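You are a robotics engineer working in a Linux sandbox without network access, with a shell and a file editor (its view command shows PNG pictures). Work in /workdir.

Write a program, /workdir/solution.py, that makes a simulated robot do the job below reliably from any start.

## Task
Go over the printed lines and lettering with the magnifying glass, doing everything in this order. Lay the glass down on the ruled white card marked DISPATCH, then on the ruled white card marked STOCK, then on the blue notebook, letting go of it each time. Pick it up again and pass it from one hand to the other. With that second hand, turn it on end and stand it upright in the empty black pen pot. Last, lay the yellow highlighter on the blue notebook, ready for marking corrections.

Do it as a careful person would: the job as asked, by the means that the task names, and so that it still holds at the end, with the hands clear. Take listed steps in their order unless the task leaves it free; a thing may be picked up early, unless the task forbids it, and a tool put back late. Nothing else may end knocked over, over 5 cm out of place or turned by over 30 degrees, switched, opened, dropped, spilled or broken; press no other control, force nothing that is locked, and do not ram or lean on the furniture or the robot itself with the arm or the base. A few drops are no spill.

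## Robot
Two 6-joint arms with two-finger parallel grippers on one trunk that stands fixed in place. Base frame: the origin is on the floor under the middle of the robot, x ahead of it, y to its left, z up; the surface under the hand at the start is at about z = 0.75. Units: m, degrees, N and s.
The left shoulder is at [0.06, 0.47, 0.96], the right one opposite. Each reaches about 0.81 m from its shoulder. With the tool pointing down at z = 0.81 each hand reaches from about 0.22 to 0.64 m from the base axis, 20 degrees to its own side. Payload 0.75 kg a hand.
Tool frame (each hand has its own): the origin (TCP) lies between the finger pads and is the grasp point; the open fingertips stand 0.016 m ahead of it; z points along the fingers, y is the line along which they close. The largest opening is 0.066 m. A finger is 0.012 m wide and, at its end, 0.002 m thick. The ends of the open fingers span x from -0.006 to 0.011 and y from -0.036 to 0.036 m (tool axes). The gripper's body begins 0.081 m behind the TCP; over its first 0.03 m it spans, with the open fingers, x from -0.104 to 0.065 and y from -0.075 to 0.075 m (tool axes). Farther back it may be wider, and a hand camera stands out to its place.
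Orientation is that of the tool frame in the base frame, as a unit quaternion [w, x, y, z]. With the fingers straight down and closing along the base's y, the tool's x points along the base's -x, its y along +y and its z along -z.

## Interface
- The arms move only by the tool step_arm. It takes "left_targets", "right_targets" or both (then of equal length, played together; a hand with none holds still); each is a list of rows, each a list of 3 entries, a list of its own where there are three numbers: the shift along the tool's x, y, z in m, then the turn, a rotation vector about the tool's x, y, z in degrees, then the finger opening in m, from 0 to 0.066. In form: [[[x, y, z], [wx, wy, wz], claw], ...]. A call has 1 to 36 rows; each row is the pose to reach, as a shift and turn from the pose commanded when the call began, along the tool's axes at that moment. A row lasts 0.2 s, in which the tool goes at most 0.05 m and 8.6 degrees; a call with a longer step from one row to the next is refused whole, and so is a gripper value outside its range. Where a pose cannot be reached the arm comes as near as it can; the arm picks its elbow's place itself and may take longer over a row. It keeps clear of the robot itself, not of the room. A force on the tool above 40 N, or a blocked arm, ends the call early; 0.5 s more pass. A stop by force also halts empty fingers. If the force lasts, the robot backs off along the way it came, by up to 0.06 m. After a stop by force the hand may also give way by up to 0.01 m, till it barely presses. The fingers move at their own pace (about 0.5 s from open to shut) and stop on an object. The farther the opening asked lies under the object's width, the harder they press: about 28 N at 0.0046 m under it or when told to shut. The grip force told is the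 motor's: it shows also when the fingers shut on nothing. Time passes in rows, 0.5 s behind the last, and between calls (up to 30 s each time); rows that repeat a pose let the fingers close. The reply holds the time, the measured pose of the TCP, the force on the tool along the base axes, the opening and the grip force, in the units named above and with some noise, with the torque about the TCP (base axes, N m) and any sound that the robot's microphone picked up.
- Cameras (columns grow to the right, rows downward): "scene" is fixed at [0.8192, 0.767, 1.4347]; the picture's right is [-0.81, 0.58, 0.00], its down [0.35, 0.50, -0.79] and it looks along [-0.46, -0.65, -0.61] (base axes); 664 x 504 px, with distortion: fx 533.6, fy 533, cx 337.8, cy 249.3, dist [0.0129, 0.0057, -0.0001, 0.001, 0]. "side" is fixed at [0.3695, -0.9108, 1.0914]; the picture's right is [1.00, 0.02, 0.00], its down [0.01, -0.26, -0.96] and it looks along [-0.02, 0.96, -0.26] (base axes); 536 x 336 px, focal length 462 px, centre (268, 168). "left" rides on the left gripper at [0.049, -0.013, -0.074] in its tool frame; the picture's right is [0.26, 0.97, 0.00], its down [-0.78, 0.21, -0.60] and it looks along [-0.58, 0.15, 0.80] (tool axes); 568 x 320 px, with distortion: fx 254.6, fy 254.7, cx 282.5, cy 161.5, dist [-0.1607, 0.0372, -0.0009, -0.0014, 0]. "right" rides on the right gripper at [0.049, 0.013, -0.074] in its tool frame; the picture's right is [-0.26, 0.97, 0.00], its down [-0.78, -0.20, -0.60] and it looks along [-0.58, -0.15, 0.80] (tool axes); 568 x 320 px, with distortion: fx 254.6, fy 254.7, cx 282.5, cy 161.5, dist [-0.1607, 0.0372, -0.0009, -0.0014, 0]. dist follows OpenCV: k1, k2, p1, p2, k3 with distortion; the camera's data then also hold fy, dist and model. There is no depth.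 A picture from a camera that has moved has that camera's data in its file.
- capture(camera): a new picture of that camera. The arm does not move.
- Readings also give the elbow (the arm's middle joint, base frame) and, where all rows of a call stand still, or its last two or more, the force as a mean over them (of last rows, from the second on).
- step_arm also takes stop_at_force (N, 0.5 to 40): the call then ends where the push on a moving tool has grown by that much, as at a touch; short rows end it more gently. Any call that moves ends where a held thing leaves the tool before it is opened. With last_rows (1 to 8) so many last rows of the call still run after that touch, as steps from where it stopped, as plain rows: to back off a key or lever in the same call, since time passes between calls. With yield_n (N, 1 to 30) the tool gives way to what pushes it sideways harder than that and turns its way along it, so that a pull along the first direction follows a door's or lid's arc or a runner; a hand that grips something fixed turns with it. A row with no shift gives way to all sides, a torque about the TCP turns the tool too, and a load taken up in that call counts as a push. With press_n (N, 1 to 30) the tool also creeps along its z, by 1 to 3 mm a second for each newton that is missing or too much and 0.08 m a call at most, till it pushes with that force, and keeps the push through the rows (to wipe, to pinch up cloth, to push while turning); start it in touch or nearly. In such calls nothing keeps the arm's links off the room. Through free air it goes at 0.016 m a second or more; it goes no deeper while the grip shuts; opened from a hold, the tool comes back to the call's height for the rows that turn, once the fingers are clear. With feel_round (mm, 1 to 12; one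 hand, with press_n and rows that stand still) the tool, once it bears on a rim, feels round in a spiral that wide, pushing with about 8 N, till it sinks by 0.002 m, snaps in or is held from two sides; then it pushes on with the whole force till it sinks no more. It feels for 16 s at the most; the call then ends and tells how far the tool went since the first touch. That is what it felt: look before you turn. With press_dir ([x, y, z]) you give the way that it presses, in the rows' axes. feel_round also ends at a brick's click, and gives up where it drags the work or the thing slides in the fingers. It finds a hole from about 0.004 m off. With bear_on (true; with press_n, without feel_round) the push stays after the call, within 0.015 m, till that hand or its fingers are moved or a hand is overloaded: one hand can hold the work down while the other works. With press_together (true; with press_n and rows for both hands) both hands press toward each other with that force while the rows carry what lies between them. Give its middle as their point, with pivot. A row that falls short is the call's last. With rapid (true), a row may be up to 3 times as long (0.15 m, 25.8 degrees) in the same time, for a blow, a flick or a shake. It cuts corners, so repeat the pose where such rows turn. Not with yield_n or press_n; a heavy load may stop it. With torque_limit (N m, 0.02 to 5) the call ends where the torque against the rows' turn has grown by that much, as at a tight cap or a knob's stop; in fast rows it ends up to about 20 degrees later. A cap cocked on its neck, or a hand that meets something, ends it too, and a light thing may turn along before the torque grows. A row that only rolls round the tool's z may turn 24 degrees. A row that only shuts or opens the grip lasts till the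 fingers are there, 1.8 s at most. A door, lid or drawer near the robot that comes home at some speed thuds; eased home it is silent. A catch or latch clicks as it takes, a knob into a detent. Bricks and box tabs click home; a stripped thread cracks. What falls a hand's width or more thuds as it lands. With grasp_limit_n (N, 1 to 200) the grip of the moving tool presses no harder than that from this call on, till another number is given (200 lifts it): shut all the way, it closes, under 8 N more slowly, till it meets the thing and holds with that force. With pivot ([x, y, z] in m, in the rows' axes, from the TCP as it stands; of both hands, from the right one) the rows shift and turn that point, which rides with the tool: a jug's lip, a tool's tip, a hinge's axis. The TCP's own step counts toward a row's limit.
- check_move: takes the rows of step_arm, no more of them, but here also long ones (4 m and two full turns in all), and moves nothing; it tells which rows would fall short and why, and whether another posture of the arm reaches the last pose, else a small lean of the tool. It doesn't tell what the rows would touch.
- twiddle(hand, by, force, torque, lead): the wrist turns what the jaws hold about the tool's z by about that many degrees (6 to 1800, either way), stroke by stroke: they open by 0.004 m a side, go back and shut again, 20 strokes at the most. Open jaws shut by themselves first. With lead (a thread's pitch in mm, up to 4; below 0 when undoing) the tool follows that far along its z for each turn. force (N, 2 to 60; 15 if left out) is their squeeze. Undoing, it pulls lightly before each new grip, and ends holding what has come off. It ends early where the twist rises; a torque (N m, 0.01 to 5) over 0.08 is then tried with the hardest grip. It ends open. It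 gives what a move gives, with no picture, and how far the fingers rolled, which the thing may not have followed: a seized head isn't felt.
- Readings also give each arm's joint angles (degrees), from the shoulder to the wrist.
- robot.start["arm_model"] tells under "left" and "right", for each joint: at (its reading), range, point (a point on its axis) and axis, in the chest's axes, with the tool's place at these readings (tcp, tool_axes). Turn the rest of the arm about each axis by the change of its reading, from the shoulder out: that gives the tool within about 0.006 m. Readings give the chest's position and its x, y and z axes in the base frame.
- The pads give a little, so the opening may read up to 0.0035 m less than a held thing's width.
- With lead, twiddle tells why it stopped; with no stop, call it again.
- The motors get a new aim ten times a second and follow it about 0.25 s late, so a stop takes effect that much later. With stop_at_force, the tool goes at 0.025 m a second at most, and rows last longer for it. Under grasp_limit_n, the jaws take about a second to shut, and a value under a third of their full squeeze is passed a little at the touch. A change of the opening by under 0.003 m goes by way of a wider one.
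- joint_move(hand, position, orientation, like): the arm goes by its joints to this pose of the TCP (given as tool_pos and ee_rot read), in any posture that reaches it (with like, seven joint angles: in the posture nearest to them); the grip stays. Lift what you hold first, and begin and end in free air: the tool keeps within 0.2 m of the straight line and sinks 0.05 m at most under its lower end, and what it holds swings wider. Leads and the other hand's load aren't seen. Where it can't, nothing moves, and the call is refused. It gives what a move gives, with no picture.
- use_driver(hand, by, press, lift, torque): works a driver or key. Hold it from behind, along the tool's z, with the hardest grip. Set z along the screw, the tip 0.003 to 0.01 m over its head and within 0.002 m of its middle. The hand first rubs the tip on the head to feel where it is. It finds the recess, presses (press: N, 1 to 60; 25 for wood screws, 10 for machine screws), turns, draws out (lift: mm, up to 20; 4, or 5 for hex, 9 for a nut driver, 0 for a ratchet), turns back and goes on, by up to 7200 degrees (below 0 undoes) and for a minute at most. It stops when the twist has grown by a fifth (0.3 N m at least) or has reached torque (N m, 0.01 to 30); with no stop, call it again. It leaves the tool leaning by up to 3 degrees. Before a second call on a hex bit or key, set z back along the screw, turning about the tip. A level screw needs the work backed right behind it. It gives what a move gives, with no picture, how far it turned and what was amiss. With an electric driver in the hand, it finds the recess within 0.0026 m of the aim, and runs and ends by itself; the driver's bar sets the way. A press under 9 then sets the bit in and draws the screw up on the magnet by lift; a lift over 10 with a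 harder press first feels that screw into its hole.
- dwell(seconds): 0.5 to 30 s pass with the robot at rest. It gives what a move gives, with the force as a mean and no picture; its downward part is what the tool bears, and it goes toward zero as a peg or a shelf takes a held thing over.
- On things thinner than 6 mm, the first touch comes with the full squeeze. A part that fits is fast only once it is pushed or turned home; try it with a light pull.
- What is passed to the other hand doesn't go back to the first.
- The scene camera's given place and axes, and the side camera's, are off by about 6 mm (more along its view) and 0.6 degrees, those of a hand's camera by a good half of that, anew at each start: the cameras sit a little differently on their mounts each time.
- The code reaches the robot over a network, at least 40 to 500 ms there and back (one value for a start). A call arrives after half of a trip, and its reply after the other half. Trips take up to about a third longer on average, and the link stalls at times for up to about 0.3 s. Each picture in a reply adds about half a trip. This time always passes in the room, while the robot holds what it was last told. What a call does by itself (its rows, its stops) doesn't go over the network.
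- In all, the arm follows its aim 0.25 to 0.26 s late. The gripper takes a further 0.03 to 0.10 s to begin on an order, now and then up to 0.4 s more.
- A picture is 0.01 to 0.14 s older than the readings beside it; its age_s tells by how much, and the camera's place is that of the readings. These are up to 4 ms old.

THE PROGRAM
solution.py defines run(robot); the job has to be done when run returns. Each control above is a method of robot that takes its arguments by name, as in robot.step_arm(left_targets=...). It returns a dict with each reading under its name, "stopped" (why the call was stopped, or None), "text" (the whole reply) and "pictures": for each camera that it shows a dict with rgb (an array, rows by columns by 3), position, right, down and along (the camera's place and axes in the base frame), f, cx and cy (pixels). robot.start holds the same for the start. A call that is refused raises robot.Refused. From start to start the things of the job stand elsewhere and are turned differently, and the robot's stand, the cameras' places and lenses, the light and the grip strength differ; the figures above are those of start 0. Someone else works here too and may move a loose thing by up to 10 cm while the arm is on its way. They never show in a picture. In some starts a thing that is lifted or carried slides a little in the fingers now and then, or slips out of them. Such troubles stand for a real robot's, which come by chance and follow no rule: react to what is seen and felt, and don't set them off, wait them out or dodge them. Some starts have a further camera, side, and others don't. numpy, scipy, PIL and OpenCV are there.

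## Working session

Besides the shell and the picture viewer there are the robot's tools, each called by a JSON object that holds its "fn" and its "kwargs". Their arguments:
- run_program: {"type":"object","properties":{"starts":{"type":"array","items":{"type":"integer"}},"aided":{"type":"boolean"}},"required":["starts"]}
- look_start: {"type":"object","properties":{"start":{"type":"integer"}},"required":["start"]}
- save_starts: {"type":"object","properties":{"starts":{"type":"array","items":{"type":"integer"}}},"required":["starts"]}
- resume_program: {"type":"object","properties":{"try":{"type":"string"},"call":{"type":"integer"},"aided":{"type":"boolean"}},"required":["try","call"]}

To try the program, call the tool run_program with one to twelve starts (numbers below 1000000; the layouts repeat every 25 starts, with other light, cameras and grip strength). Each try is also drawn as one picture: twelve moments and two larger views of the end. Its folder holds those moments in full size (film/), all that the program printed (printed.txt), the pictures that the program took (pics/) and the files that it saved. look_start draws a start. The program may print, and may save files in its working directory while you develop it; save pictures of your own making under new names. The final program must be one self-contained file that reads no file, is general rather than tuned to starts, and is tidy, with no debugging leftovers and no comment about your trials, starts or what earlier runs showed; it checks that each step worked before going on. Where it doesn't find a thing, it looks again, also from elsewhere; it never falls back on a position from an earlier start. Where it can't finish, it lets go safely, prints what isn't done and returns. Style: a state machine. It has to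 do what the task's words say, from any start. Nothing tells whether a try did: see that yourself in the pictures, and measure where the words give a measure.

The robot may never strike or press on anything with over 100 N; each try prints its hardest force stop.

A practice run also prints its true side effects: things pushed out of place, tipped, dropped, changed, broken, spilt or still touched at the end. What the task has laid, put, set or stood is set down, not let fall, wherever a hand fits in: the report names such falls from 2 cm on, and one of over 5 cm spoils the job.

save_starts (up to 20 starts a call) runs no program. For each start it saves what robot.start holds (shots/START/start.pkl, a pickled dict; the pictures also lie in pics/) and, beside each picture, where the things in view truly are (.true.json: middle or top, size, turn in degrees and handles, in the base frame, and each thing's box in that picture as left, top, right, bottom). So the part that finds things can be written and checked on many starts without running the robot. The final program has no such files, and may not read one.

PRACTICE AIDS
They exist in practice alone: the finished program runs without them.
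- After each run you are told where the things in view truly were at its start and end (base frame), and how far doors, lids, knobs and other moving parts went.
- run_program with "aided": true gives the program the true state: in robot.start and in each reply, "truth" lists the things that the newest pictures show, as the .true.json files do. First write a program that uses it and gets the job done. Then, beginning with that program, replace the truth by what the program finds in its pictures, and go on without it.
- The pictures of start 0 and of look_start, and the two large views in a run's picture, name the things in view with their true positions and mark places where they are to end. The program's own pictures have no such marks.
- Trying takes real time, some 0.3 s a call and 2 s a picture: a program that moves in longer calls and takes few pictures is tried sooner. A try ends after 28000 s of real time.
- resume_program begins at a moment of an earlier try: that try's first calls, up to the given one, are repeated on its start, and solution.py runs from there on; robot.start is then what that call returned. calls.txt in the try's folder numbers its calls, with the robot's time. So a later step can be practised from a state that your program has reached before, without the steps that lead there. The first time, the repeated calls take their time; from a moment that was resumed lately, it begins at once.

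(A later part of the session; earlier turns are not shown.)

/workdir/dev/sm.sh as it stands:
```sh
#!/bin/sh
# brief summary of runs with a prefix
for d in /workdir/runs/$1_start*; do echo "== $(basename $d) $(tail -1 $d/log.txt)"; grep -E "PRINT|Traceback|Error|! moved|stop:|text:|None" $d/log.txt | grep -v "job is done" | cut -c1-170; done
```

{"fn": "run_program", "kwargs": {"starts": [215,216,217,219,220,221,222,223,224,243,237,238], "aided": true}}

```text
start 215: the program ran to its end; ended at 501 s after 237 calls; force stops 0; side effects: none; picture: runs/034_start215/film.png
truly, at the start (base frame, m): magnifying glass middle [0.279, 0.083, 0.759], turned 142.0 degrees; dispatch card middle [0.498, 0.31, 0.75], turned 95.0 degrees; index card middle [0.299, 0.29, 0.75], turned 1.0 degrees; notebook middle [0.305, -0.118, 0.756], turned 87.0 degrees; pen pot middle [0.614, 0.284, 0.799], turned 93.0 degrees; highlighter middle [0.278, -0.316, 0.758], turned -51.0 degrees; letter scale tare button middle [0.479, -0.07, 0.769], slid to -0.0 (shut 0.0, open 0.002); letter scale middle [0.565, -0.015, 0.759], turned -90.0 degrees; letter tray middle [0.635, -0.25, 0.782], turned -90.0 degrees
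truly, at the end (base frame, m): magnifying glass middle [0.634, 0.272, 0.842], turned -44.0 degrees; dispatch card middle [0.497, 0.31, 0.75], turned 96.0 degrees; index card middle [0.299, 0.29, 0.75], turned 1.0 degrees; notebook middle [0.313, -0.118, 0.756], turned 86.0 degrees; pen pot middle [0.615, 0.284, 0.799], turned 94.0 degrees; highlighter middle [0.318, -0.11, 0.771], turned -16.0 degrees
truly, parts that move: letter scale tare button slides from 0 (shut) to 2 (open) mm: -0 at the start, -0 to -0 on the way, -0 at the end
Setback: the left hand closed to 0.000 m, which is not the glass
The job is done.

start 216: the program ran to its end; ended at 365 s after 215 calls; force stops 0; side effects: none; picture: runs/034_start216/film.png
truly, at the start (base frame, m): magnifying glass middle [0.437, 0.078, 0.759], turned 103.0 degrees; dispatch card middle [0.59, 0.159, 0.75], turned 163.0 degrees; index card middle [0.32, 0.068, 0.75], turned -102.0 degrees; notebook middle [0.419, -0.17, 0.756], turned -107.0 degrees; pen pot middle [0.536, 0.353, 0.799], turned 56.0 degrees; highlighter middle [0.392, -0.359, 0.758], turned -152.0 degrees; letter scale tare button middle [0.579, -0.12, 0.769], slid to -0.0 (shut 0.0, open 0.002)
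truly, at the end (base frame, m): magnifying glass middle [0.55, 0.335, 0.841], turned -51.0 degrees; dispatch card middle [0.59, 0.159, 0.75], turned 163.0 degrees; index card middle [0.322, 0.067, 0.75], turned -102.0 degrees; notebook middle [0.419, -0.171, 0.756], turned -107.0 degrees; pen pot middle [0.536, 0.353, 0.799], turned 56.0 degrees; highlighter middle [0.414, -0.173, 0.771], turned 165.0 degrees
truly, parts that move: letter scale tare button slides from 0 (shut) to 2 (open) mm: -0 at the start, -0 to -0 on the way, -0 at the end
The job is done.

start 217: the program ran to its end; ended at 436 s after 224 calls; force stops 0; side effects: none; picture: runs/034_start217/film.png
truly, at the start (base frame, m): magnifying glass middle [0.302, 0.041, 0.759], turned 179.0 degrees; dispatch card middle [0.611, 0.199, 0.75], turned -82.0 degrees; index card middle [0.325, 0.229, 0.75], turned 162.0 degrees; notebook middle [0.368, -0.137, 0.756], turned -75.0 degrees; pen pot middle [0.508, 0.363, 0.799], turned 0.0 degrees; highlighter middle [0.395, -0.317, 0.758], turned -62.0 degrees; letter scale tare button middle [0.529, -0.07, 0.769], slid to -0.0 (shut 0.0, open 0.002); letter scale middle [0.615, -0.015, 0.759], turned -90.0 degrees
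truly, at the end (base frame, m): magnifying glass middle [0.519, 0.342, 0.841], turned -72.0 degrees; dispatch card middle [0.611, 0.199, 0.75], turned -82.0 degrees; index card middle [0.325, 0.227, 0.75], turned 163.0 degrees; notebook middle [0.368, -0.131, 0.756], turned -75.0 degrees; pen pot middle [0.508, 0.363, 0.799], turned -1.0 degrees; highlighter middle [0.374, -0.137, 0.771], turned 0.0 degrees
truly, parts that move: letter scale tare button slides from 0 (shut) to 2 (open) mm: -0 at the start, -0 to -0 on the way, -0 at the end
The job is done.

start 219: the program ran to its end; ended at 403 s after 225 calls; force stops 0; side effects: none; picture: runs/034_start219/film.png
truly, at the start (base frame, m): magnifying glass middle [0.32, 0.153, 0.759], turned -3.0 degrees; dispatch card middle [0.507, 0.225, 0.75], turned -172.0 degrees; index card middle [0.277, 0.356, 0.75], turned -86.0 degrees; notebook middle [0.369, -0.095, 0.756], turned -100.0 degrees; pen pot middle [0.555, 0.457, 0.799], turned -61.0 degrees; highlighter middle [0.337, -0.278, 0.758], turned 168.0 degrees; letter scale tare button middle [0.529, -0.02, 0.769], slid to -0.0 (shut 0.0, open 0.002); letter scale middle [0.615, 0.035, 0.759], turned -90.0 degrees
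truly, at the end (base frame, m): magnifying glass middle [0.554, 0.448, 0.849], turned -138.0 degrees; dispatch card middle [0.507, 0.225, 0.75], turned -172.0 degrees; index card middle [0.277, 0.356, 0.75], turned -86.0 degrees; notebook middle [0.369, -0.095, 0.756], turned -100.0 degrees; pen pot middle [0.555, 0.457, 0.799], turned -61.0 degrees; highlighter middle [0.365, -0.097, 0.771], turned 166.0 degrees
truly, parts that move: letter scale tare button slides from 0 (shut) to 2 (open) mm: -0 at the start, -0 to -0 on the way, -0 at the end
Setback: the left hand closed to 0.000 m, which is not the glass
The job is done.

start 220: the program ran to its end; ended at 347 s after 208 calls; force stops 0; side effects: none; picture: runs/034_start220/film.png
truly, at the start (base frame, m): magnifying glass middle [0.365, 0.116, 0.759], turned -86.0 degrees; dispatch card middle [0.45, 0.19, 0.75], turned -90.0 degrees; index card middle [0.291, 0.351, 0.75], turned 103.0 degrees; notebook middle [0.34, -0.12, 0.756], turned -90.0 degrees; pen pot middle [0.496, 0.4, 0.799], turned 112.0 degrees; highlighter middle [0.28, -0.232, 0.758], turned 169.0 degrees; letter scale tare button middle [0.479, -0.07, 0.769], slid to -0.0 (shut 0.0, open 0.002); letter scale middle [0.565, -0.015, 0.759], turned -90.0 degrees
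truly, at the end (base frame, m): magnifying glass middle [0.506, 0.38, 0.842], turned -53.0 degrees; dispatch card middle [0.45, 0.19, 0.75], turned -90.0 degrees; index card middle [0.291, 0.351, 0.75], turned 103.0 degrees; notebook middle [0.34, -0.12, 0.756], turned -90.0 degrees; pen pot middle [0.496, 0.4, 0.799], turned 112.0 degrees; highlighter middle [0.332, -0.124, 0.771], turned -180.0 degrees
truly, parts that move: letter scale tare button slides from 0 (shut) to 2 (open) mm: -0 at the start, -0 to -0 on the way, -0 at the end; second socket switch turns from -7 (shut) to 7 (open) degrees: 7 at the start, 7 to 7 on the way, 7 at the end; socket switch turns from -7 (shut) to 7 (open) degrees: -7 at the start, -7 to -7 on the way, -7 at the end
The job is done.

start 221: the program ran to its end; ended at 426 s after 254 calls; force stops 0; side effects: none; picture: runs/034_start221/film.png
truly, at the start (base frame, m): magnifying glass middle [0.343, 0.093, 0.759], turned -2.0 degrees; dispatch card middle [0.403, 0.25, 0.75], turned 85.0 degrees; index card middle [0.261, 0.203, 0.75], turned -93.0 degrees; notebook middle [0.314, -0.147, 0.756], turned 81.0 degrees; pen pot middle [0.571, 0.305, 0.799], turned -162.0 degrees; highlighter middle [0.402, -0.316, 0.758], turned -51.0 degrees; letter scale tare button middle [0.529, -0.07, 0.769], slid to -0.0 (shut 0.0, open 0.002)
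truly, at the end (base frame, m): magnifying glass middle [0.552, 0.32, 0.842], turned 143.0 degrees; dispatch card middle [0.404, 0.25, 0.75], turned 86.0 degrees; index card middle [0.261, 0.203, 0.75], turned -92.0 degrees; notebook middle [0.316, -0.147, 0.756], turned 81.0 degrees; pen pot middle [0.571, 0.305, 0.799], turned -162.0 degrees; highlighter middle [0.317, -0.148, 0.771], turned -61.0 degrees
truly, parts that move: letter scale tare button slides from 0 (shut) to 2 (open) mm: -0 at the start, -0 to -0 on the way, -0 at the end
Setback: the glass slipped out of the left hand
Setback: the glass slipped out of the right hand
The job is done.

start 222: the program ran to its end; ended at 458 s after 232 calls; force stops 0; side effects: none; picture: runs/034_start222/film.png
truly, at the start (base frame, m): magnifying glass middle [0.401, 0.053, 0.759], turned 147.0 degrees; dispatch card middle [0.623, 0.247, 0.75], turned 1.0 degrees; index card middle [0.439, 0.298, 0.75], turned -58.0 degrees; notebook middle [0.386, -0.153, 0.756], turned -83.0 degrees; pen pot middle [0.6, 0.377, 0.799], turned -179.0 degrees; highlighter middle [0.352, -0.301, 0.758], turned 25.0 degrees; letter scale tare button middle [0.579, -0.12, 0.769], slid to -0.0 (shut 0.0, open 0.002); letter scale middle [0.665, -0.065, 0.759], turned -90.0 degrees
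truly, at the end (base frame, m): magnifying glass middle [0.615, 0.359, 0.842], turned -46.0 degrees; dispatch card middle [0.623, 0.247, 0.75], turned 2.0 degrees; index card middle [0.439, 0.298, 0.75], turned -58.0 degrees; notebook middle [0.386, -0.153, 0.756], turned -83.0 degrees; pen pot middle [0.6, 0.377, 0.799], turned -179.0 degrees; highlighter middle [0.382, -0.16, 0.771], turned 15.0 degrees
truly, parts that move: letter scale tare button slides from 0 (shut) to 2 (open) mm: -0 at the start, -0 to -0 on the way, -0 at the end
Setback: the glass slipped out of the left hand
The job is done.

start 223: the program ran to its end; ended at 419 s after 214 calls; force stops 0; side effects: none; picture: runs/034_start223/film.png
truly, at the start (base frame, m): magnifying glass middle [0.352, 0.135, 0.759], turned -165.0 degrees; dispatch card middle [0.588, 0.282, 0.75], turned -74.0 degrees; index card middle [0.332, 0.363, 0.75], turned 124.0 degrees; notebook middle [0.398, -0.085, 0.756], turned 65.0 degrees; pen pot middle [0.598, 0.462, 0.799], turned 136.0 degrees; highlighter middle [0.368, -0.275, 0.758], turned 170.0 degrees; letter scale tare button middle [0.579, -0.02, 0.769], slid to -0.0 (shut 0.0, open 0.002); letter scale middle [0.665, 0.035, 0.759], turned -90.0 degrees
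truly, at the end (base frame, m): magnifying glass middle [0.58, 0.479, 0.841], turned 153.0 degrees; dispatch card middle [0.59, 0.283, 0.75], turned -74.0 degrees; index card middle [0.332, 0.363, 0.75], turned 124.0 degrees; notebook middle [0.398, -0.085, 0.756], turned 65.0 degrees; pen pot middle [0.597, 0.463, 0.799], turned 136.0 degrees; highlighter middle [0.402, -0.084, 0.771], turned 150.0 degrees
truly, parts that move: letter scale tare button slides from 0 (shut) to 2 (open) mm: -0 at the start, -0 to -0 on the way, -0 at the end
The job is done.

start 224: the program ran to its end; ended at 394 s after 218 calls; force stops 0; side effects: none; picture: runs/034_start224/film.png
truly, at the start (base frame, m): magnifying glass middle [0.351, 0.06, 0.759], turned 172.0 degrees; dispatch card middle [0.491, 0.264, 0.75], turned -126.0 degrees; index card middle [0.284, 0.244, 0.75], turned -72.0 degrees; notebook middle [0.39, -0.17, 0.756], turned -90.0 degrees; pen pot middle [0.652, 0.267, 0.799], turned 143.0 degrees; highlighter middle [0.29, -0.293, 0.758], turned 23.0 degrees; letter scale tare button middle [0.529, -0.12, 0.769], slid to -0.0 (shut 0.0, open 0.002); letter scale middle [0.615, -0.065, 0.759], turned -90.0 degrees
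truly, at the end (base frame, m): magnifying glass middle [0.668, 0.251, 0.841], turned -54.0 degrees; dispatch card middle [0.491, 0.264, 0.75], turned -126.0 degrees; index card middle [0.284, 0.244, 0.75], turned -72.0 degrees; notebook middle [0.391, -0.167, 0.756], turned -90.0 degrees; pen pot middle [0.652, 0.267, 0.799], turned 142.0 degrees; highlighter middle [0.385, -0.169, 0.771], turned 0.0 degrees
truly, parts that move: letter scale tare button slides from 0 (shut) to 2 (open) mm: -0 at the start, -0 to -0 on the way, -0 at the end
The job is done.

start 243: the program ran to its end; ended at 422 s after 222 calls; force stops 0; side effects: none; picture: runs/034_start243/film.png
truly, at the start (base frame, m): magnifying glass middle [0.431, 0.172, 0.759], turned -131.0 degrees; dispatch card middle [0.653, 0.155, 0.75], turned 22.0 degrees; index card middle [0.458, 0.282, 0.75], turned -172.0 degrees; notebook middle [0.44, -0.12, 0.756], turned -90.0 degrees; pen pot middle [0.738, 0.313, 0.799], turned 50.0 degrees; highlighter middle [0.327, -0.261, 0.758], turned 2.0 degrees; letter scale tare button middle [0.579, -0.07, 0.769], slid to -0.0 (shut 0.0, open 0.002)
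truly, at the end (base frame, m): magnifying glass middle [0.754, 0.296, 0.842], turned -53.0 degrees; dispatch card middle [0.653, 0.155, 0.75], turned 22.0 degrees; index card middle [0.458, 0.282, 0.75], turned -172.0 degrees; notebook middle [0.44, -0.124, 0.756], turned -90.0 degrees; pen pot middle [0.739, 0.313, 0.799], turned 50.0 degrees; highlighter middle [0.435, -0.124, 0.771], turned 1.0 degrees
truly, parts that move: letter scale tare button slides from 0 (shut) to 2 (open) mm: -0 at the start, -0 to -0 on the way, -0 at the end
The job is done.

start 237: the program ran to its end; ended at 380 s after 211 calls; force stops 0; side effects: none; picture: runs/034_start237/film.png
truly, at the start (base frame, m): magnifying glass middle [0.307, 0.215, 0.759], turned 44.0 degrees; dispatch card middle [0.594, 0.247, 0.75], turned 100.0 degrees; index card middle [0.376, 0.399, 0.75], turned 154.0 degrees; notebook middle [0.322, -0.064, 0.756], turned -26.0 degrees; pen pot middle [0.668, 0.368, 0.799], turned 177.0 degrees; highlighter middle [0.404, -0.242, 0.758], turned -9.0 degrees; letter scale tare button middle [0.529, -0.02, 0.769], slid to -0.0 (shut 0.0, open 0.002); letter scale middle [0.615, 0.035, 0.759], turned -90.0 degrees
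truly, at the end (base frame, m): magnifying glass middle [0.682, 0.349, 0.841], turned -50.0 degrees; dispatch card middle [0.592, 0.257, 0.75], turned 100.0 degrees; index card middle [0.376, 0.399, 0.75], turned 154.0 degrees; notebook middle [0.321, -0.064, 0.756], turned -26.0 degrees; pen pot middle [0.669, 0.368, 0.799], turned 177.0 degrees; highlighter middle [0.323, -0.07, 0.771], turned -105.0 degrees
truly, parts that move: letter scale tare button slides from 0 (shut) to 2 (open) mm: -0 at the start, -0 to -0 on the way, -0 at the end
The job is done.

start 238: the program ran to its end; ended at 447 s after 227 calls; force stops 0; side effects: none; picture: runs/034_start238/film.png
truly, at the start (base frame, m): magnifying glass middle [0.312, 0.075, 0.759], turned -24.0 degrees; dispatch card middle [0.542, 0.136, 0.75], turned -169.0 degrees; index card middle [0.323, 0.199, 0.75], turned 106.0 degrees; notebook middle [0.332, -0.204, 0.756], turned -98.0 degrees; pen pot middle [0.454, 0.283, 0.799], turned -66.0 degrees; highlighter middle [0.411, -0.346, 0.758], turned -156.0 degrees; letter scale tare button middle [0.529, -0.12, 0.769], slid to -0.0 (shut 0.0, open 0.002); letter scale middle [0.615, -0.065, 0.759], turned -90.0 degrees
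truly, at the end (base frame, m): magnifying glass middle [0.463, 0.26, 0.842], turned -57.0 degrees; dispatch card middle [0.542, 0.14, 0.75], turned -168.0 degrees; index card middle [0.323, 0.199, 0.75], turned 106.0 degrees; notebook middle [0.332, -0.204, 0.756], turned -98.0 degrees; pen pot middle [0.455, 0.282, 0.799], turned -66.0 degrees; highlighter middle [0.329, -0.209, 0.771], turned 179.0 degrees
truly, parts that move: letter scale tare button slides from 0 (shut) to 2 (open) mm: -0 at the start, -0 to -0 on the way, -0 at the end
The job is done.
```

```bash
cd /workdir; ls; sh dev/sm.sh 034 | head -150
```

```text
dev
parts
pics
runs
shots
solution.py
start0
view
== 034_start215 end call 237 t 500.1 cpu 106
PRINT Setback: the left hand closed to 0.000 m, which is not the glass
   ! moved notebook [0.305, -0.12, 0.756] 86.0 -> [0.313, -0.119, 0.756] 86.0
== 034_start216 end call 215 t 364.7 cpu 92
== 034_start217 end call 224 t 435.4 cpu 97
   ! moved notebook [0.367, -0.137, 0.756] -75.0 -> [0.368, -0.131, 0.756] -75.0
== 034_start219 end call 225 t 402.5 cpu 97
PRINT Setback: the left hand closed to 0.000 m, which is not the glass
== 034_start220 end call 208 t 346.7 cpu 93
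== 034_start221 end call 254 t 425.3 cpu 101
   stop: 41 stopped in row 5 (left hand): the held thing left the tool; the commanded pose is now the measured one
PRINT Setback: the glass slipped out of the left hand
   stop: 154 stopped in row 5 (right hand): the held thing left the tool; the commanded pose is now the measured one
PRINT Setback: the glass slipped out of the right hand
== 034_start222 end call 232 t 457.1 cpu 97
   find pot None err None ([0.6, 0.377, 0.799], 0)
   stop: 70 stopped in row 5 (left hand): the held thing left the tool; the commanded pose is now the measured one
PRINT Setback: the glass slipped out of the left hand
== 034_start223 end call 214 t 418.6 cpu 92
   find pot None err None ([0.598, 0.462, 0.799], 0)
== 034_start224 end call 218 t 394.1 cpu 92
   text: 116 w 1 (row 1: the arm can't take that pose from this posture; short by 0.0 m and 4.0 degrees) right_tool_pos: [0.324, -0.4143, 1.0469] right_ee_rot: [0.006, -0
== 034_start237 end call 211 t 379.5 cpu 93
   ! moved dispatch card [0.594, 0.247, 0.75] 100.0 -> [0.592, 0.257, 0.75] 100.0
== 034_start238 end call 227 t 446.7 cpu 94
   find pot None err None ([0.454, 0.283, 0.799], 0)
   ! moved dispatch card [0.542, 0.136, 0.75] -169.0 -> [0.542, 0.14, 0.75] -168.0
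   find pot None err None ([0.454, 0.283, 0.799], 0)
   find pot None err None ([0.455, 0.282, 0.799], 0)
== 034_start243 end call 222 t 421.4 cpu 91
   ! moved notebook [0.44, -0.12, 0.756] -90.0 -> [0.44, -0.124, 0.756] -90.0
```

```bash
cd /workdir; wc -l dev/main.py parts/*.py; cat parts/70_job.py
```

```text
  1881 dev/main.py
   173 parts/10_base.py
   253 parts/20_view.py
   161 parts/30_calib.py
   185 parts/40_arm.py
   129 parts/45_shape.py
   218 parts/50_desk.py
   314 parts/60_plan.py
   448 parts/70_job.py
  3762 total


# ---------------------------------------------------------------------------------------------------- the job

Step = namedtuple("Step", "thing target words")
STEPS = (Step("glass", "dispatch", "laying the magnifying glass on the DISPATCH card"),
         Step("glass", "stock", "laying the magnifying glass on the STOCK card"),
         Step("glass", "notebook", "laying the magnifying glass on the notebook"),
         Step("glass", "pot", "passing the magnifying glass to the other hand and standing it in the pen pot"),
         Step("marker", "notebook", "laying the highlighter on the notebook"))

# Hand poses for a look round, and for an arm that waits: x, y, z, heading, lean.
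ROUNDS = {"left": ((0.37, 0.36, 1.02, -10, -10), (0.39, 0.38, 0.99, -85, -10), (0.53, 0.27, 0.98, -150, -5),
                   (0.43, 0.12, 0.98, -100, -15), (0.32, 0.20, 0.96, -30, 5), (0.41, 0.12, 0.98, 55, -10)),
          "right": ((0.36, -0.06, 0.99, 70, -5), (0.40, -0.32, 0.99, 95, -10), (0.52, -0.22, 0.98, 160, -10),
                    (0.31, -0.22, 0.97, 20, -15), (0.40, -0.08, 0.97, -90, -15))}
PARKED = {"left": (0.36, 0.52, 1.04, 0, 0), "right": (0.33, -0.42, 1.04, 0, 0)}
GRIP_WIDTHS = {"glass": (0.0105, 0.0225), "marker": (0.011, 0.021), "ring": (0.005, 0.02)}
ON_TARGET = {"dispatch": 0.028, "stock": 0.028, "notebook": 0.04}       # from the target's middle
SLIDES = np.linspace(-0.02, 0.02, 11)   # how far the glass may have slid between the pads
MOST_SETBACKS = 12                      # in one step


def hand_pose(x, y, z, heading, lean):
    return pose(pointing(math.radians(heading), math.radians(lean)), (x, y, z))


class Job:
    """The state machine.  Each state is a method that returns the next state, or None at the end."""

    def __init__(self, robot):
        self.robot = robot
        self.calibration = Calibration()
        self.arms = {side: Arm(robot, side, self.calibration) for side in ("left", "right")}
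        self.left, self.right = self.arms.values()
        self.desk = Desk(robot, self.arms, self.calibration)
        self.planner = Planner(self.arms, self.desk)
        self.done = 0                   # how many of the steps
        self.passed = False             # whether the glass has changed hands
        self.surveys = 0
        self.setbacks = [0] * (len(STEPS) + 1)
        self.trouble = None             # the latest setback
        self.doubted = None             # where the hand's camera last failed to confirm a thing
        self.outlooks = []              # from where the right hand has watched the pot
        self.grip = self.stops = self.plan = self.overview = None

    def run(self):
        state = self.survey
        while state:
            try:
                state = state()
            except (Setback, self.robot.Refused) as trouble:
                print(f"Setback: {trouble}")
                self.trouble = trouble
                self.setbacks[self.done] += 1
                if isinstance(trouble, Dropped):
                    name, frame = trouble.name, trouble.frame
                    self.desk.frames[name] = self.desk.laid(name, *frame[:2, 3], yaw_of(frame))
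                state = self.recover if self.setbacks[self.done] <= MOST_SETBACKS else self.give_up

    @property
    def step(self):
        return STEPS[self.done]

    @property
    def last_grips(self):
        """The grips with which the thing is to be picked up after its last stop."""
        return [] if self.step.thing == "marker" else standing_grips() if self.passed else passing_grips()

    @property
    def going_on(self):
        """The state that comes next, going by what the hands hold."""
        if self.done == len(STEPS):
            return self.finish
        if not (self.left.load or self.right.load):
            return self.locate
        return self.carry if self.stops else self.turn_on_end if self.passed else self.present

    # Moves and looks that the states share.

    def travel(self, arm, goal):
        for q in self.planner.route(arm, goal):
            arm.swing(q)

    def park(self, arm):
        goal = arm.posture(hand_pose(*PARKED[arm.side]))[0]
        if np.abs(goal - arm.reading).max() > 0.15:
            self.travel(arm, goal)

    def take_turn(self, side):
        """The arm that is to work, with the other one out of its way."""
        self.park(self.left if side == "right" else self.right)
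        return self.arms[side]

    def hover(self, arm, tool, bend=1):
        self.travel(arm, arm.posture(raised(tool, HOVER), bend)[0])

    def come_astride(self, arm, name, tool):
        """Lower the open fingers round a thing; returns how far above their aim they are.

        A finger that lands on a neighbour slides off it, and edges the thing away to make room for itself.
        """
        aside = 0.012 * self.planner.free_side(name, tool)
        if apart(arm.tool, tool) > 0.02:
            arm.reach(raised(tool, HOVER - 0.015))
        above = arm.lower(tool)
        for _ in range(3):
            if aside.any() and 0.006 < above < 0.025:
                tool = shifted(tool, aside)
                arm.reach(raised(tool, above + 0.001), 0.004)
                above = arm.lower(tool)
        return above

    @staticmethod
    def close_on(arm, name):
        arm.set_claw(0.0, 5)
        if not GRIP_WIDTHS[name][0] < arm.opening < GRIP_WIDTHS[name][1]:
            raise Setback(f"the {arm.side} hand closed to {arm.opening:.3f} m, which is not the {name}")

    @staticmethod
    def let_go(arm, opening=GRIP_OPENING):
        arm.load = None
        arm.set_claw(arm.opening + 0.006, 2)
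        arm.set_claw(opening, 4)

    def glance(self):
        """A picture of the whole desk, which also keeps track of the pot."""
        view = self.desk.look("scene")
        self.desk.find("pot", [view], 0.13)
        return view

    def view_point(self, point, distance=0.27, unlike=()):
        """A picture of a point from whichever empty hand gets the better look."""
        options = {side: self.planner.vantage(arm, point, distance, unlike) for side, arm in self.arms.items()
                   if not arm.load}
        busy = min(options, key=lambda side: np.linalg.norm(self.arms[side].tool[:3, 3] - point))
        side = min(options, key=lambda side: options[side][0] + (side != busy))
        if options[side][0] >= OUT_OF_THE_QUESTION:
            return self.desk.look("scene")
        self.travel(self.take_turn(side), options[side][1])
        return self.desk.look(side)

    def sight(self, name, landmark=None):
        """Look at a thing, and at the landmark under it, from other sides and farther off until they are seen."""
        if self.desk.frame(name) is None:
            raise Lost(f"the {name} has not been found yet")
        views, eyes = [], []
        for distance in (0.27, 0.31, 0.35):
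            views.append(self.view_point(self.desk.frame(name)[:3, 3], distance, eyes))
            eyes.append(views[-1].eye)
            if len(eyes) > 1:
                views.append(self.glance())
            frame = self.desk.find(name, views)
            if frame is not None and (landmark is None or any(landmark in view.landmarks for view in views)):
                return frame
        raise Lost(f"the {name if frame is None else landmark} is not to be seen")

    def look_round(self, arm):
        """Pictures from all round one side of the desk; each survey takes them from somewhat other places."""
        twist, height = 25 * (0, 1, -1)[self.surveys % 3], 0.03 * (self.surveys % 2)
        for x, y, z, heading, lean in ROUNDS[arm.side]:
            tools = [hand_pose(x, y, z + height + lift, heading + twist, lean) for lift in (0, 0.04, 0.08)]
            tools = [tool for tool in tools if self.planner.strain(arm, tool) < 6]
            if tools:
                self.travel(arm, arm.posture(tools[0])[0])
                yield self.desk.look(arm.side)

    def read_cards(self, views):
        """Go and look closely at the white rectangles that could not be read, until both cards are known."""
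        unread = sorted((sighting for view in views for sighting in view.unread), key=lambda item: -item[0])
        closer = []
        for _, frame in unread:
            cards = [self.desk.frame(name) for name in ("dispatch", "stock") if name in self.calibration.known]
            if len(cards) == 2 or len(closer) == 6:
                break
            eyes = [view.eye for place, view in closer if apart(place, frame) < 0.05]
            if len(eyes) < 2 and all(apart(card, frame) > 0.05 for card in cards):
                closer.append((frame, self.view_point(frame[:3, 3], 0.27, eyes)))
        return [view for _, view in closer]

    def watch_pot(self):
        """Find the pot with all cameras; returns the pictures that show it from the side."""
        views = [self.desk.look(camera, landmarks=False) for camera in ("left", "right", "scene")]
        if self.desk.find("pot", views, 0.15) is None:
            raise Lost("the pot is not to be seen")
        return views[1:]

    def take_outlook(self):
        """Put the right hand where it sees the pot and what is above it, each time in a new place."""
        point = self.desk.frame("pot")[:3, 3] + (0, 0, 0.12)
        self.travel(self.right, self.planner.outlook(self.right, point, self.outlooks))
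        self.outlooks.append(self.right.tool[:3, 3])

    # The states.

    def survey(self):
        """Look round with every camera that is free, which calibrates them, and find the things."""
        views = [self.desk.look("scene")]
        for side in ("right", "left"):
            if not self.arms[side].load:
                views += self.look_round(self.take_turn(side))
        views.append(self.desk.look("scene"))
        self.surveys += 1
        for view in views:
            self.calibration.place(view)
        self.desk.find("pot", views)
        views += self.read_cards(views)
        for name in ("glass", "marker"):
            if all(arm.load is None or arm.load.name != name for arm in self.arms.values()):
                self.desk.find(name, views)
        missing = [name for name in (*Calibration.SIZES, "pot") if self.desk.frame(name) is None]
        if missing:
            raise Lost("not found: " + ", ".join(missing))
        if not (self.left.load or self.right.load):
            self.desk.map_clutter(views)
        return self.going_on

    def locate(self):
        self.sight(self.step.thing)
        return self.choose_grip

    def choose_grip(self):
        """Plan for the whole way ahead; if no grip leads to the next stop, go by way of a free spot on the desk."""
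        name = self.step.thing
        stops = [step.target for step in STEPS[self.done:] if step.thing == name and step.target != "pot"]
        sides = ("left",) if self.passed and name == "glass" else ("left", "right")
        for self.stops in (stops, ["desk"] + stops):
            self.grip = self.planner.grip(name, self.desk.frame(name), self.stops, self.last_grips, sides)
            if self.grip:
                return self.grasp
        raise Setback(f"no hand can get a grip on the {name}")

    def grasp(self):
        name, arm = self.step.thing, self.take_turn(self.grip.side)
        arm.set_claw(GRIP_OPENING, 1)
        planned = self.desk.frame(name)
        self.travel(arm, arm.posture(self.planner.approach(arm, planned @ self.grip.tool))[0])
        frame = self.desk.find(name, [self.desk.look(arm.side)], 0.13)
        if frame is None or not alike(frame, planned):
            if self.doubted is None or not alike(self.doubted, planned):
                self.doubted = planned
                raise Setback(f"the {name} is no longer seen where it was")
            frame = self.desk.frames[name] = planned
        above = self.come_astride(arm, name, frame @ self.grip.tool)
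        if above > 0.025:
            raise Setback("the fingers came down on something")
        self.close_on(arm, name)
        held = inverse(arm.tool) @ raised(frame, max(above - TIP_CLEARANCE, 0))
        held[1, 3] = 0.0
        arm.load = Load(name, held)
        arm.rise(arm.tool[2, 3] + HOVER)
        for landmark, size in Calibration.SIZES.items():
            if covers(self.desk.frame(landmark), size, frame[:3, 3]):
                self.calibration.loosen(landmark)
        return self.going_on

    def carry(self):
        arm, target = self.take_turn(self.grip.side), self.stops[0]
        name, grip = arm.load.name, self.grip._replace(tool=inverse(arm.load.frame))
        expected = {key: self.desk.frame(key) for key in (target, "pot") if key != "desk"}
        frame = self.planner.placement(grip, self.planner.worth(name, self.stops, self.last_grips), arm.reading)[1]
        if frame is None:
            if target == "desk":
                raise Setback(f"the {arm.side} hand finds no place for the {name}")
            self.stops = ["desk"] + self.stops
            return self.carry
        self.hover(arm, frame @ grip.tool)
        self.desk.look(arm.side)
        self.glance()
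        moved = [key for key, place in expected.items() if apart(place, self.desk.frame(key)) > 0.012]
        if moved:
            raise Setback(f"the {moved[0]} has been moved")
        self.desk.frames[name] = frame
        return self.lay

    def lay(self):
        arm = self.arms[self.grip.side]
        frame = self.desk.frame(arm.load.name)
        tool = frame @ inverse(arm.load.frame)
        self.planner.tried.append(frame)
        self.calibration.loosen(self.stops[0])
        if arm.lower(tool) > 0.012:
            raise Setback(f"the {arm.load.name} met something on the way down")
        self.let_go(arm)
        arm.rise(tool[2, 3] + HOVER)
        return self.check_laid

    def check_laid(self):
        name, target = self.step.thing, self.stops[0]
        if target == "desk":
            return self.locate
        if apart(self.sight(name, target), self.desk.frame(target)) > ON_TARGET[target]:
            raise Setback(f"the {name} does not lie in the middle of the {target}")
        self.done += 1
        self.planner.tried.clear()
        return self.choose_grip if name == "glass" else self.finish

    def present(self):
        """The right hand holds the glass out level, and the left comes to look at its ring."""
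        self.take_turn("right")
        self.plan = self.planner.passing(self.right.load.frame)
        if self.plan is None:
            self.stops = ["desk"]
            raise Setback("with this grip the glass can't be passed and stood in the pot")
        tool = self.plan.glass @ inverse(self.right.load.frame)
        self.travel(self.right, self.right.posture(tool)[0])
        self.right.settle(tool, 0.006)
        self.overview = self.desk.look("scene", landmarks=False)
        self.left.set_claw(FULL_OPENING, 1)
        self.travel(self.left, self.left.posture(self.plan.glass @ self.plan.taker @ STAND_OFF, -1)[0])
        return self.take

    def take(self):
        """The left hand takes the ring between its fingers; only then the right lets go of the handle."""
        left, right = self.left, self.right
        for _ in range(3):
            views = [self.desk.look(side, landmarks=False) for side in self.arms]
            glass = self.desk.find_held(right, views + [self.overview])
            if glass is None:
                raise Setback("the glass is not to be seen in the right hand")
            if gap(glass, self.plan.glass)[1] < 0.17:
                break
            right.settle(self.plan.glass @ inverse(right.load.frame), 0.006)
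            self.overview = self.desk.look("scene", landmarks=False)
        else:
            self.stops = ["desk"]
            raise Setback("the glass keeps drooping")
        left.settle(backed(glass @ self.plan.taker, 0.048), 0.005)
        left.settle(glass @ self.plan.taker, 0.002)
        self.close_on(left, "ring")
        self.let_go(right)
        left.load, self.passed = Load("glass", inverse(self.plan.taker)), True
        right.back_off(0.06)
        return self.turn_on_end

    def turn_on_end(self):
        arm = self.take_turn("left")
        self.glance()
        self.plan = self.planner.standing(arm.load.frame, arm.reading)
        if self.plan.cost >= OUT_OF_THE_QUESTION:
            raise Lost("the pot is out of reach")
        tool = within_reach(arm.kin, raised(self.plan.glass, OVER_POT + 0.02) @ inverse(arm.load.frame), self.plan.bend)
        self.travel(arm, arm.posture(tool, self.plan.bend)[0])
        self.take_outlook()
        return self.aim

    def aim(self):
        """Bring the end of the handle over the pot, going by pictures that show both."""
        arm = self.left
        for _ in range(4):
            before = self.desk.frame("pot")
            views = self.watch_pot()
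            shift = self.desk.frame("pot")[:3, 3] - before[:3, 3]
            self.plan = self.plan._replace(glass=shifted(self.plan.glass, shift))
            if np.linalg.norm(shift) > 0.025:
                raise Setback("the pot has been moved")
            glass = self.desk.find_held(arm, views, SLIDES)
            if glass is None or glass[:3, 0] @ self.plan.glass[:3, 0] < math.cos(0.17):
                raise Setback("the glass does not hang as it should")
            miss = apply(self.plan.glass, TIP) - apply(glass, TIP)
            if np.linalg.norm(miss[:2]) < 0.006:
                self.plan = self.plan._replace(glass=shifted(glass, miss))
                return self.stand
            arm.settle(shifted(arm.tool, miss + (0, 0, OVER_POT)), 0.003)
        raise Setback("the handle does not come to rest over the pot")

    def stand(self):
        """Lower the handle into the pot, see that it is inside, and set it down with the fingers above the rim."""
        arm = self.left
        if arm.lower(raised(self.plan.glass, 0.035) @ inverse(arm.load.frame)) > 0.01:
            raise Setback("the glass met the pot's rim")
        self.desk.find_held(arm, self.watch_pot())
        pot = self.desk.frame("pot")[:3, 3]
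        tip = apply(arm.tool @ arm.load.frame, TIP) - pot
        if np.linalg.norm(tip[:2]) > POT_RADIUS - 0.008:
            raise Setback("the handle is not inside the pot")
        fingers = apply(arm.tool, grid(FINGER_EDGES, (0,), (FINGERTIP,))) - pot
        drop = min(tip[2] - POT_FLOOR + 0.01, fingers[:, 2].min() - POT_HEIGHT - 0.005)
        if arm.lower(raised(arm.tool, -drop)) > 0.03:
            raise Setback("the glass did not reach the pot's floor")
        self.let_go(arm, FULL_OPENING)
        self.desk.glass_in_pot = True
        arm.back_off(0.07)
        arm.rise(self.desk.table + 0.27)
        return self.check_stood

    def check_stood(self):
        self.park(self.left)
        for _ in range(3):
            if self.desk.find_in_pot(self.watch_pot()) is not None:
                self.done += 1
                return self.locate
            self.take_outlook()
        self.desk.glass_in_pot = False
        self.desk.frames["glass"] = self.desk.laid("glass", *self.desk.frame("pot")[:2, 3], 0.0)
        raise Setback("the glass does not stand in the pot")

    def recover(self):
        """Get both hands clear of whatever they touch, and go on from where things are."""
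        for arm in self.arms.values():
            arm.set_claw(arm.claw if arm.load else max(arm.claw, GRIP_OPENING))
            arm.check()
            if not arm.load and apart(arm.tool, hand_pose(*PARKED[arm.side])) > 0.05:
                arm.back_off(0.06)
            in_pot = arm.load and self.passed and self.step.thing == "glass" and not self.stops
            arm.rise(self.desk.table + (0.31 if in_pot else 0.09))
        if isinstance(self.trouble, Dropped) and self.passed and self.done < 4:
            self.desk.glass_in_pot = apart(self.trouble.frame, self.desk.frame("pot")) < 2 * POT_RADIUS
        if self.desk.glass_in_pot and self.done < 4:
            return self.check_stood
        return self.survey if isinstance(self.trouble, Lost) else self.going_on

    def finish(self):
        """Draw both hands back, and see that the highlighter has stayed on the notebook."""
        for arm in self.arms.values():
            self.park(arm)
        marker = self.desk.find("marker", [self.desk.look("scene")], 0.13)
        if marker is not None and not covers(self.desk.frame("notebook"), BOOK_SIZE, marker[:3, 3]):
            self.done -= 1
            raise Setback("the highlighter is no longer on the notebook")
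        print("The job is done.")

    def give_up(self):
        """Set down what is held, draw the hands back and say what is left undone."""
        for arm in self.arms.values():
            try:
                if arm.load:
                    self.set_down(arm)
                arm.rise(self.desk.table + 0.1)
                self.park(arm)
            except (Setback, self.robot.Refused) as trouble:
                print(f"Setback: {trouble}")
        for step in STEPS[self.done:]:
            print(f"Not done: {step.words}.")

    def set_down(self, arm):
        tool, bend = self.planner.resting(arm) or (None, 1)
        if tool is None:
            tool = raised(arm.tool, self.desk.table + FINGERTIP - arm.tool[2, 3])
        else:
            self.hover(arm, tool, bend)
        arm.lower(tool)
        self.let_go(arm)
        arm.back_off(0.06)


def run(robot):
    Job(robot).run()
```

```bash
cd /workdir; ls runs | tail -15; ls runs/034_start215; cat runs/034_start215/printed.txt | cut -c1-260 | head -120
```

```text
031_start218
032_start212
033_start212
034_start215
034_start216
034_start217
034_start219
034_start220
034_start221
034_start222
034_start223
034_start224
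034_start237
034_start238
034_start243
calls.txt
film
film.png
log.txt
pics
printed.txt
solution.py
texts.txt
trace.txt
views.pkl
Setback: the left hand closed to 0.000 m, which is not the glass
The job is done.
```

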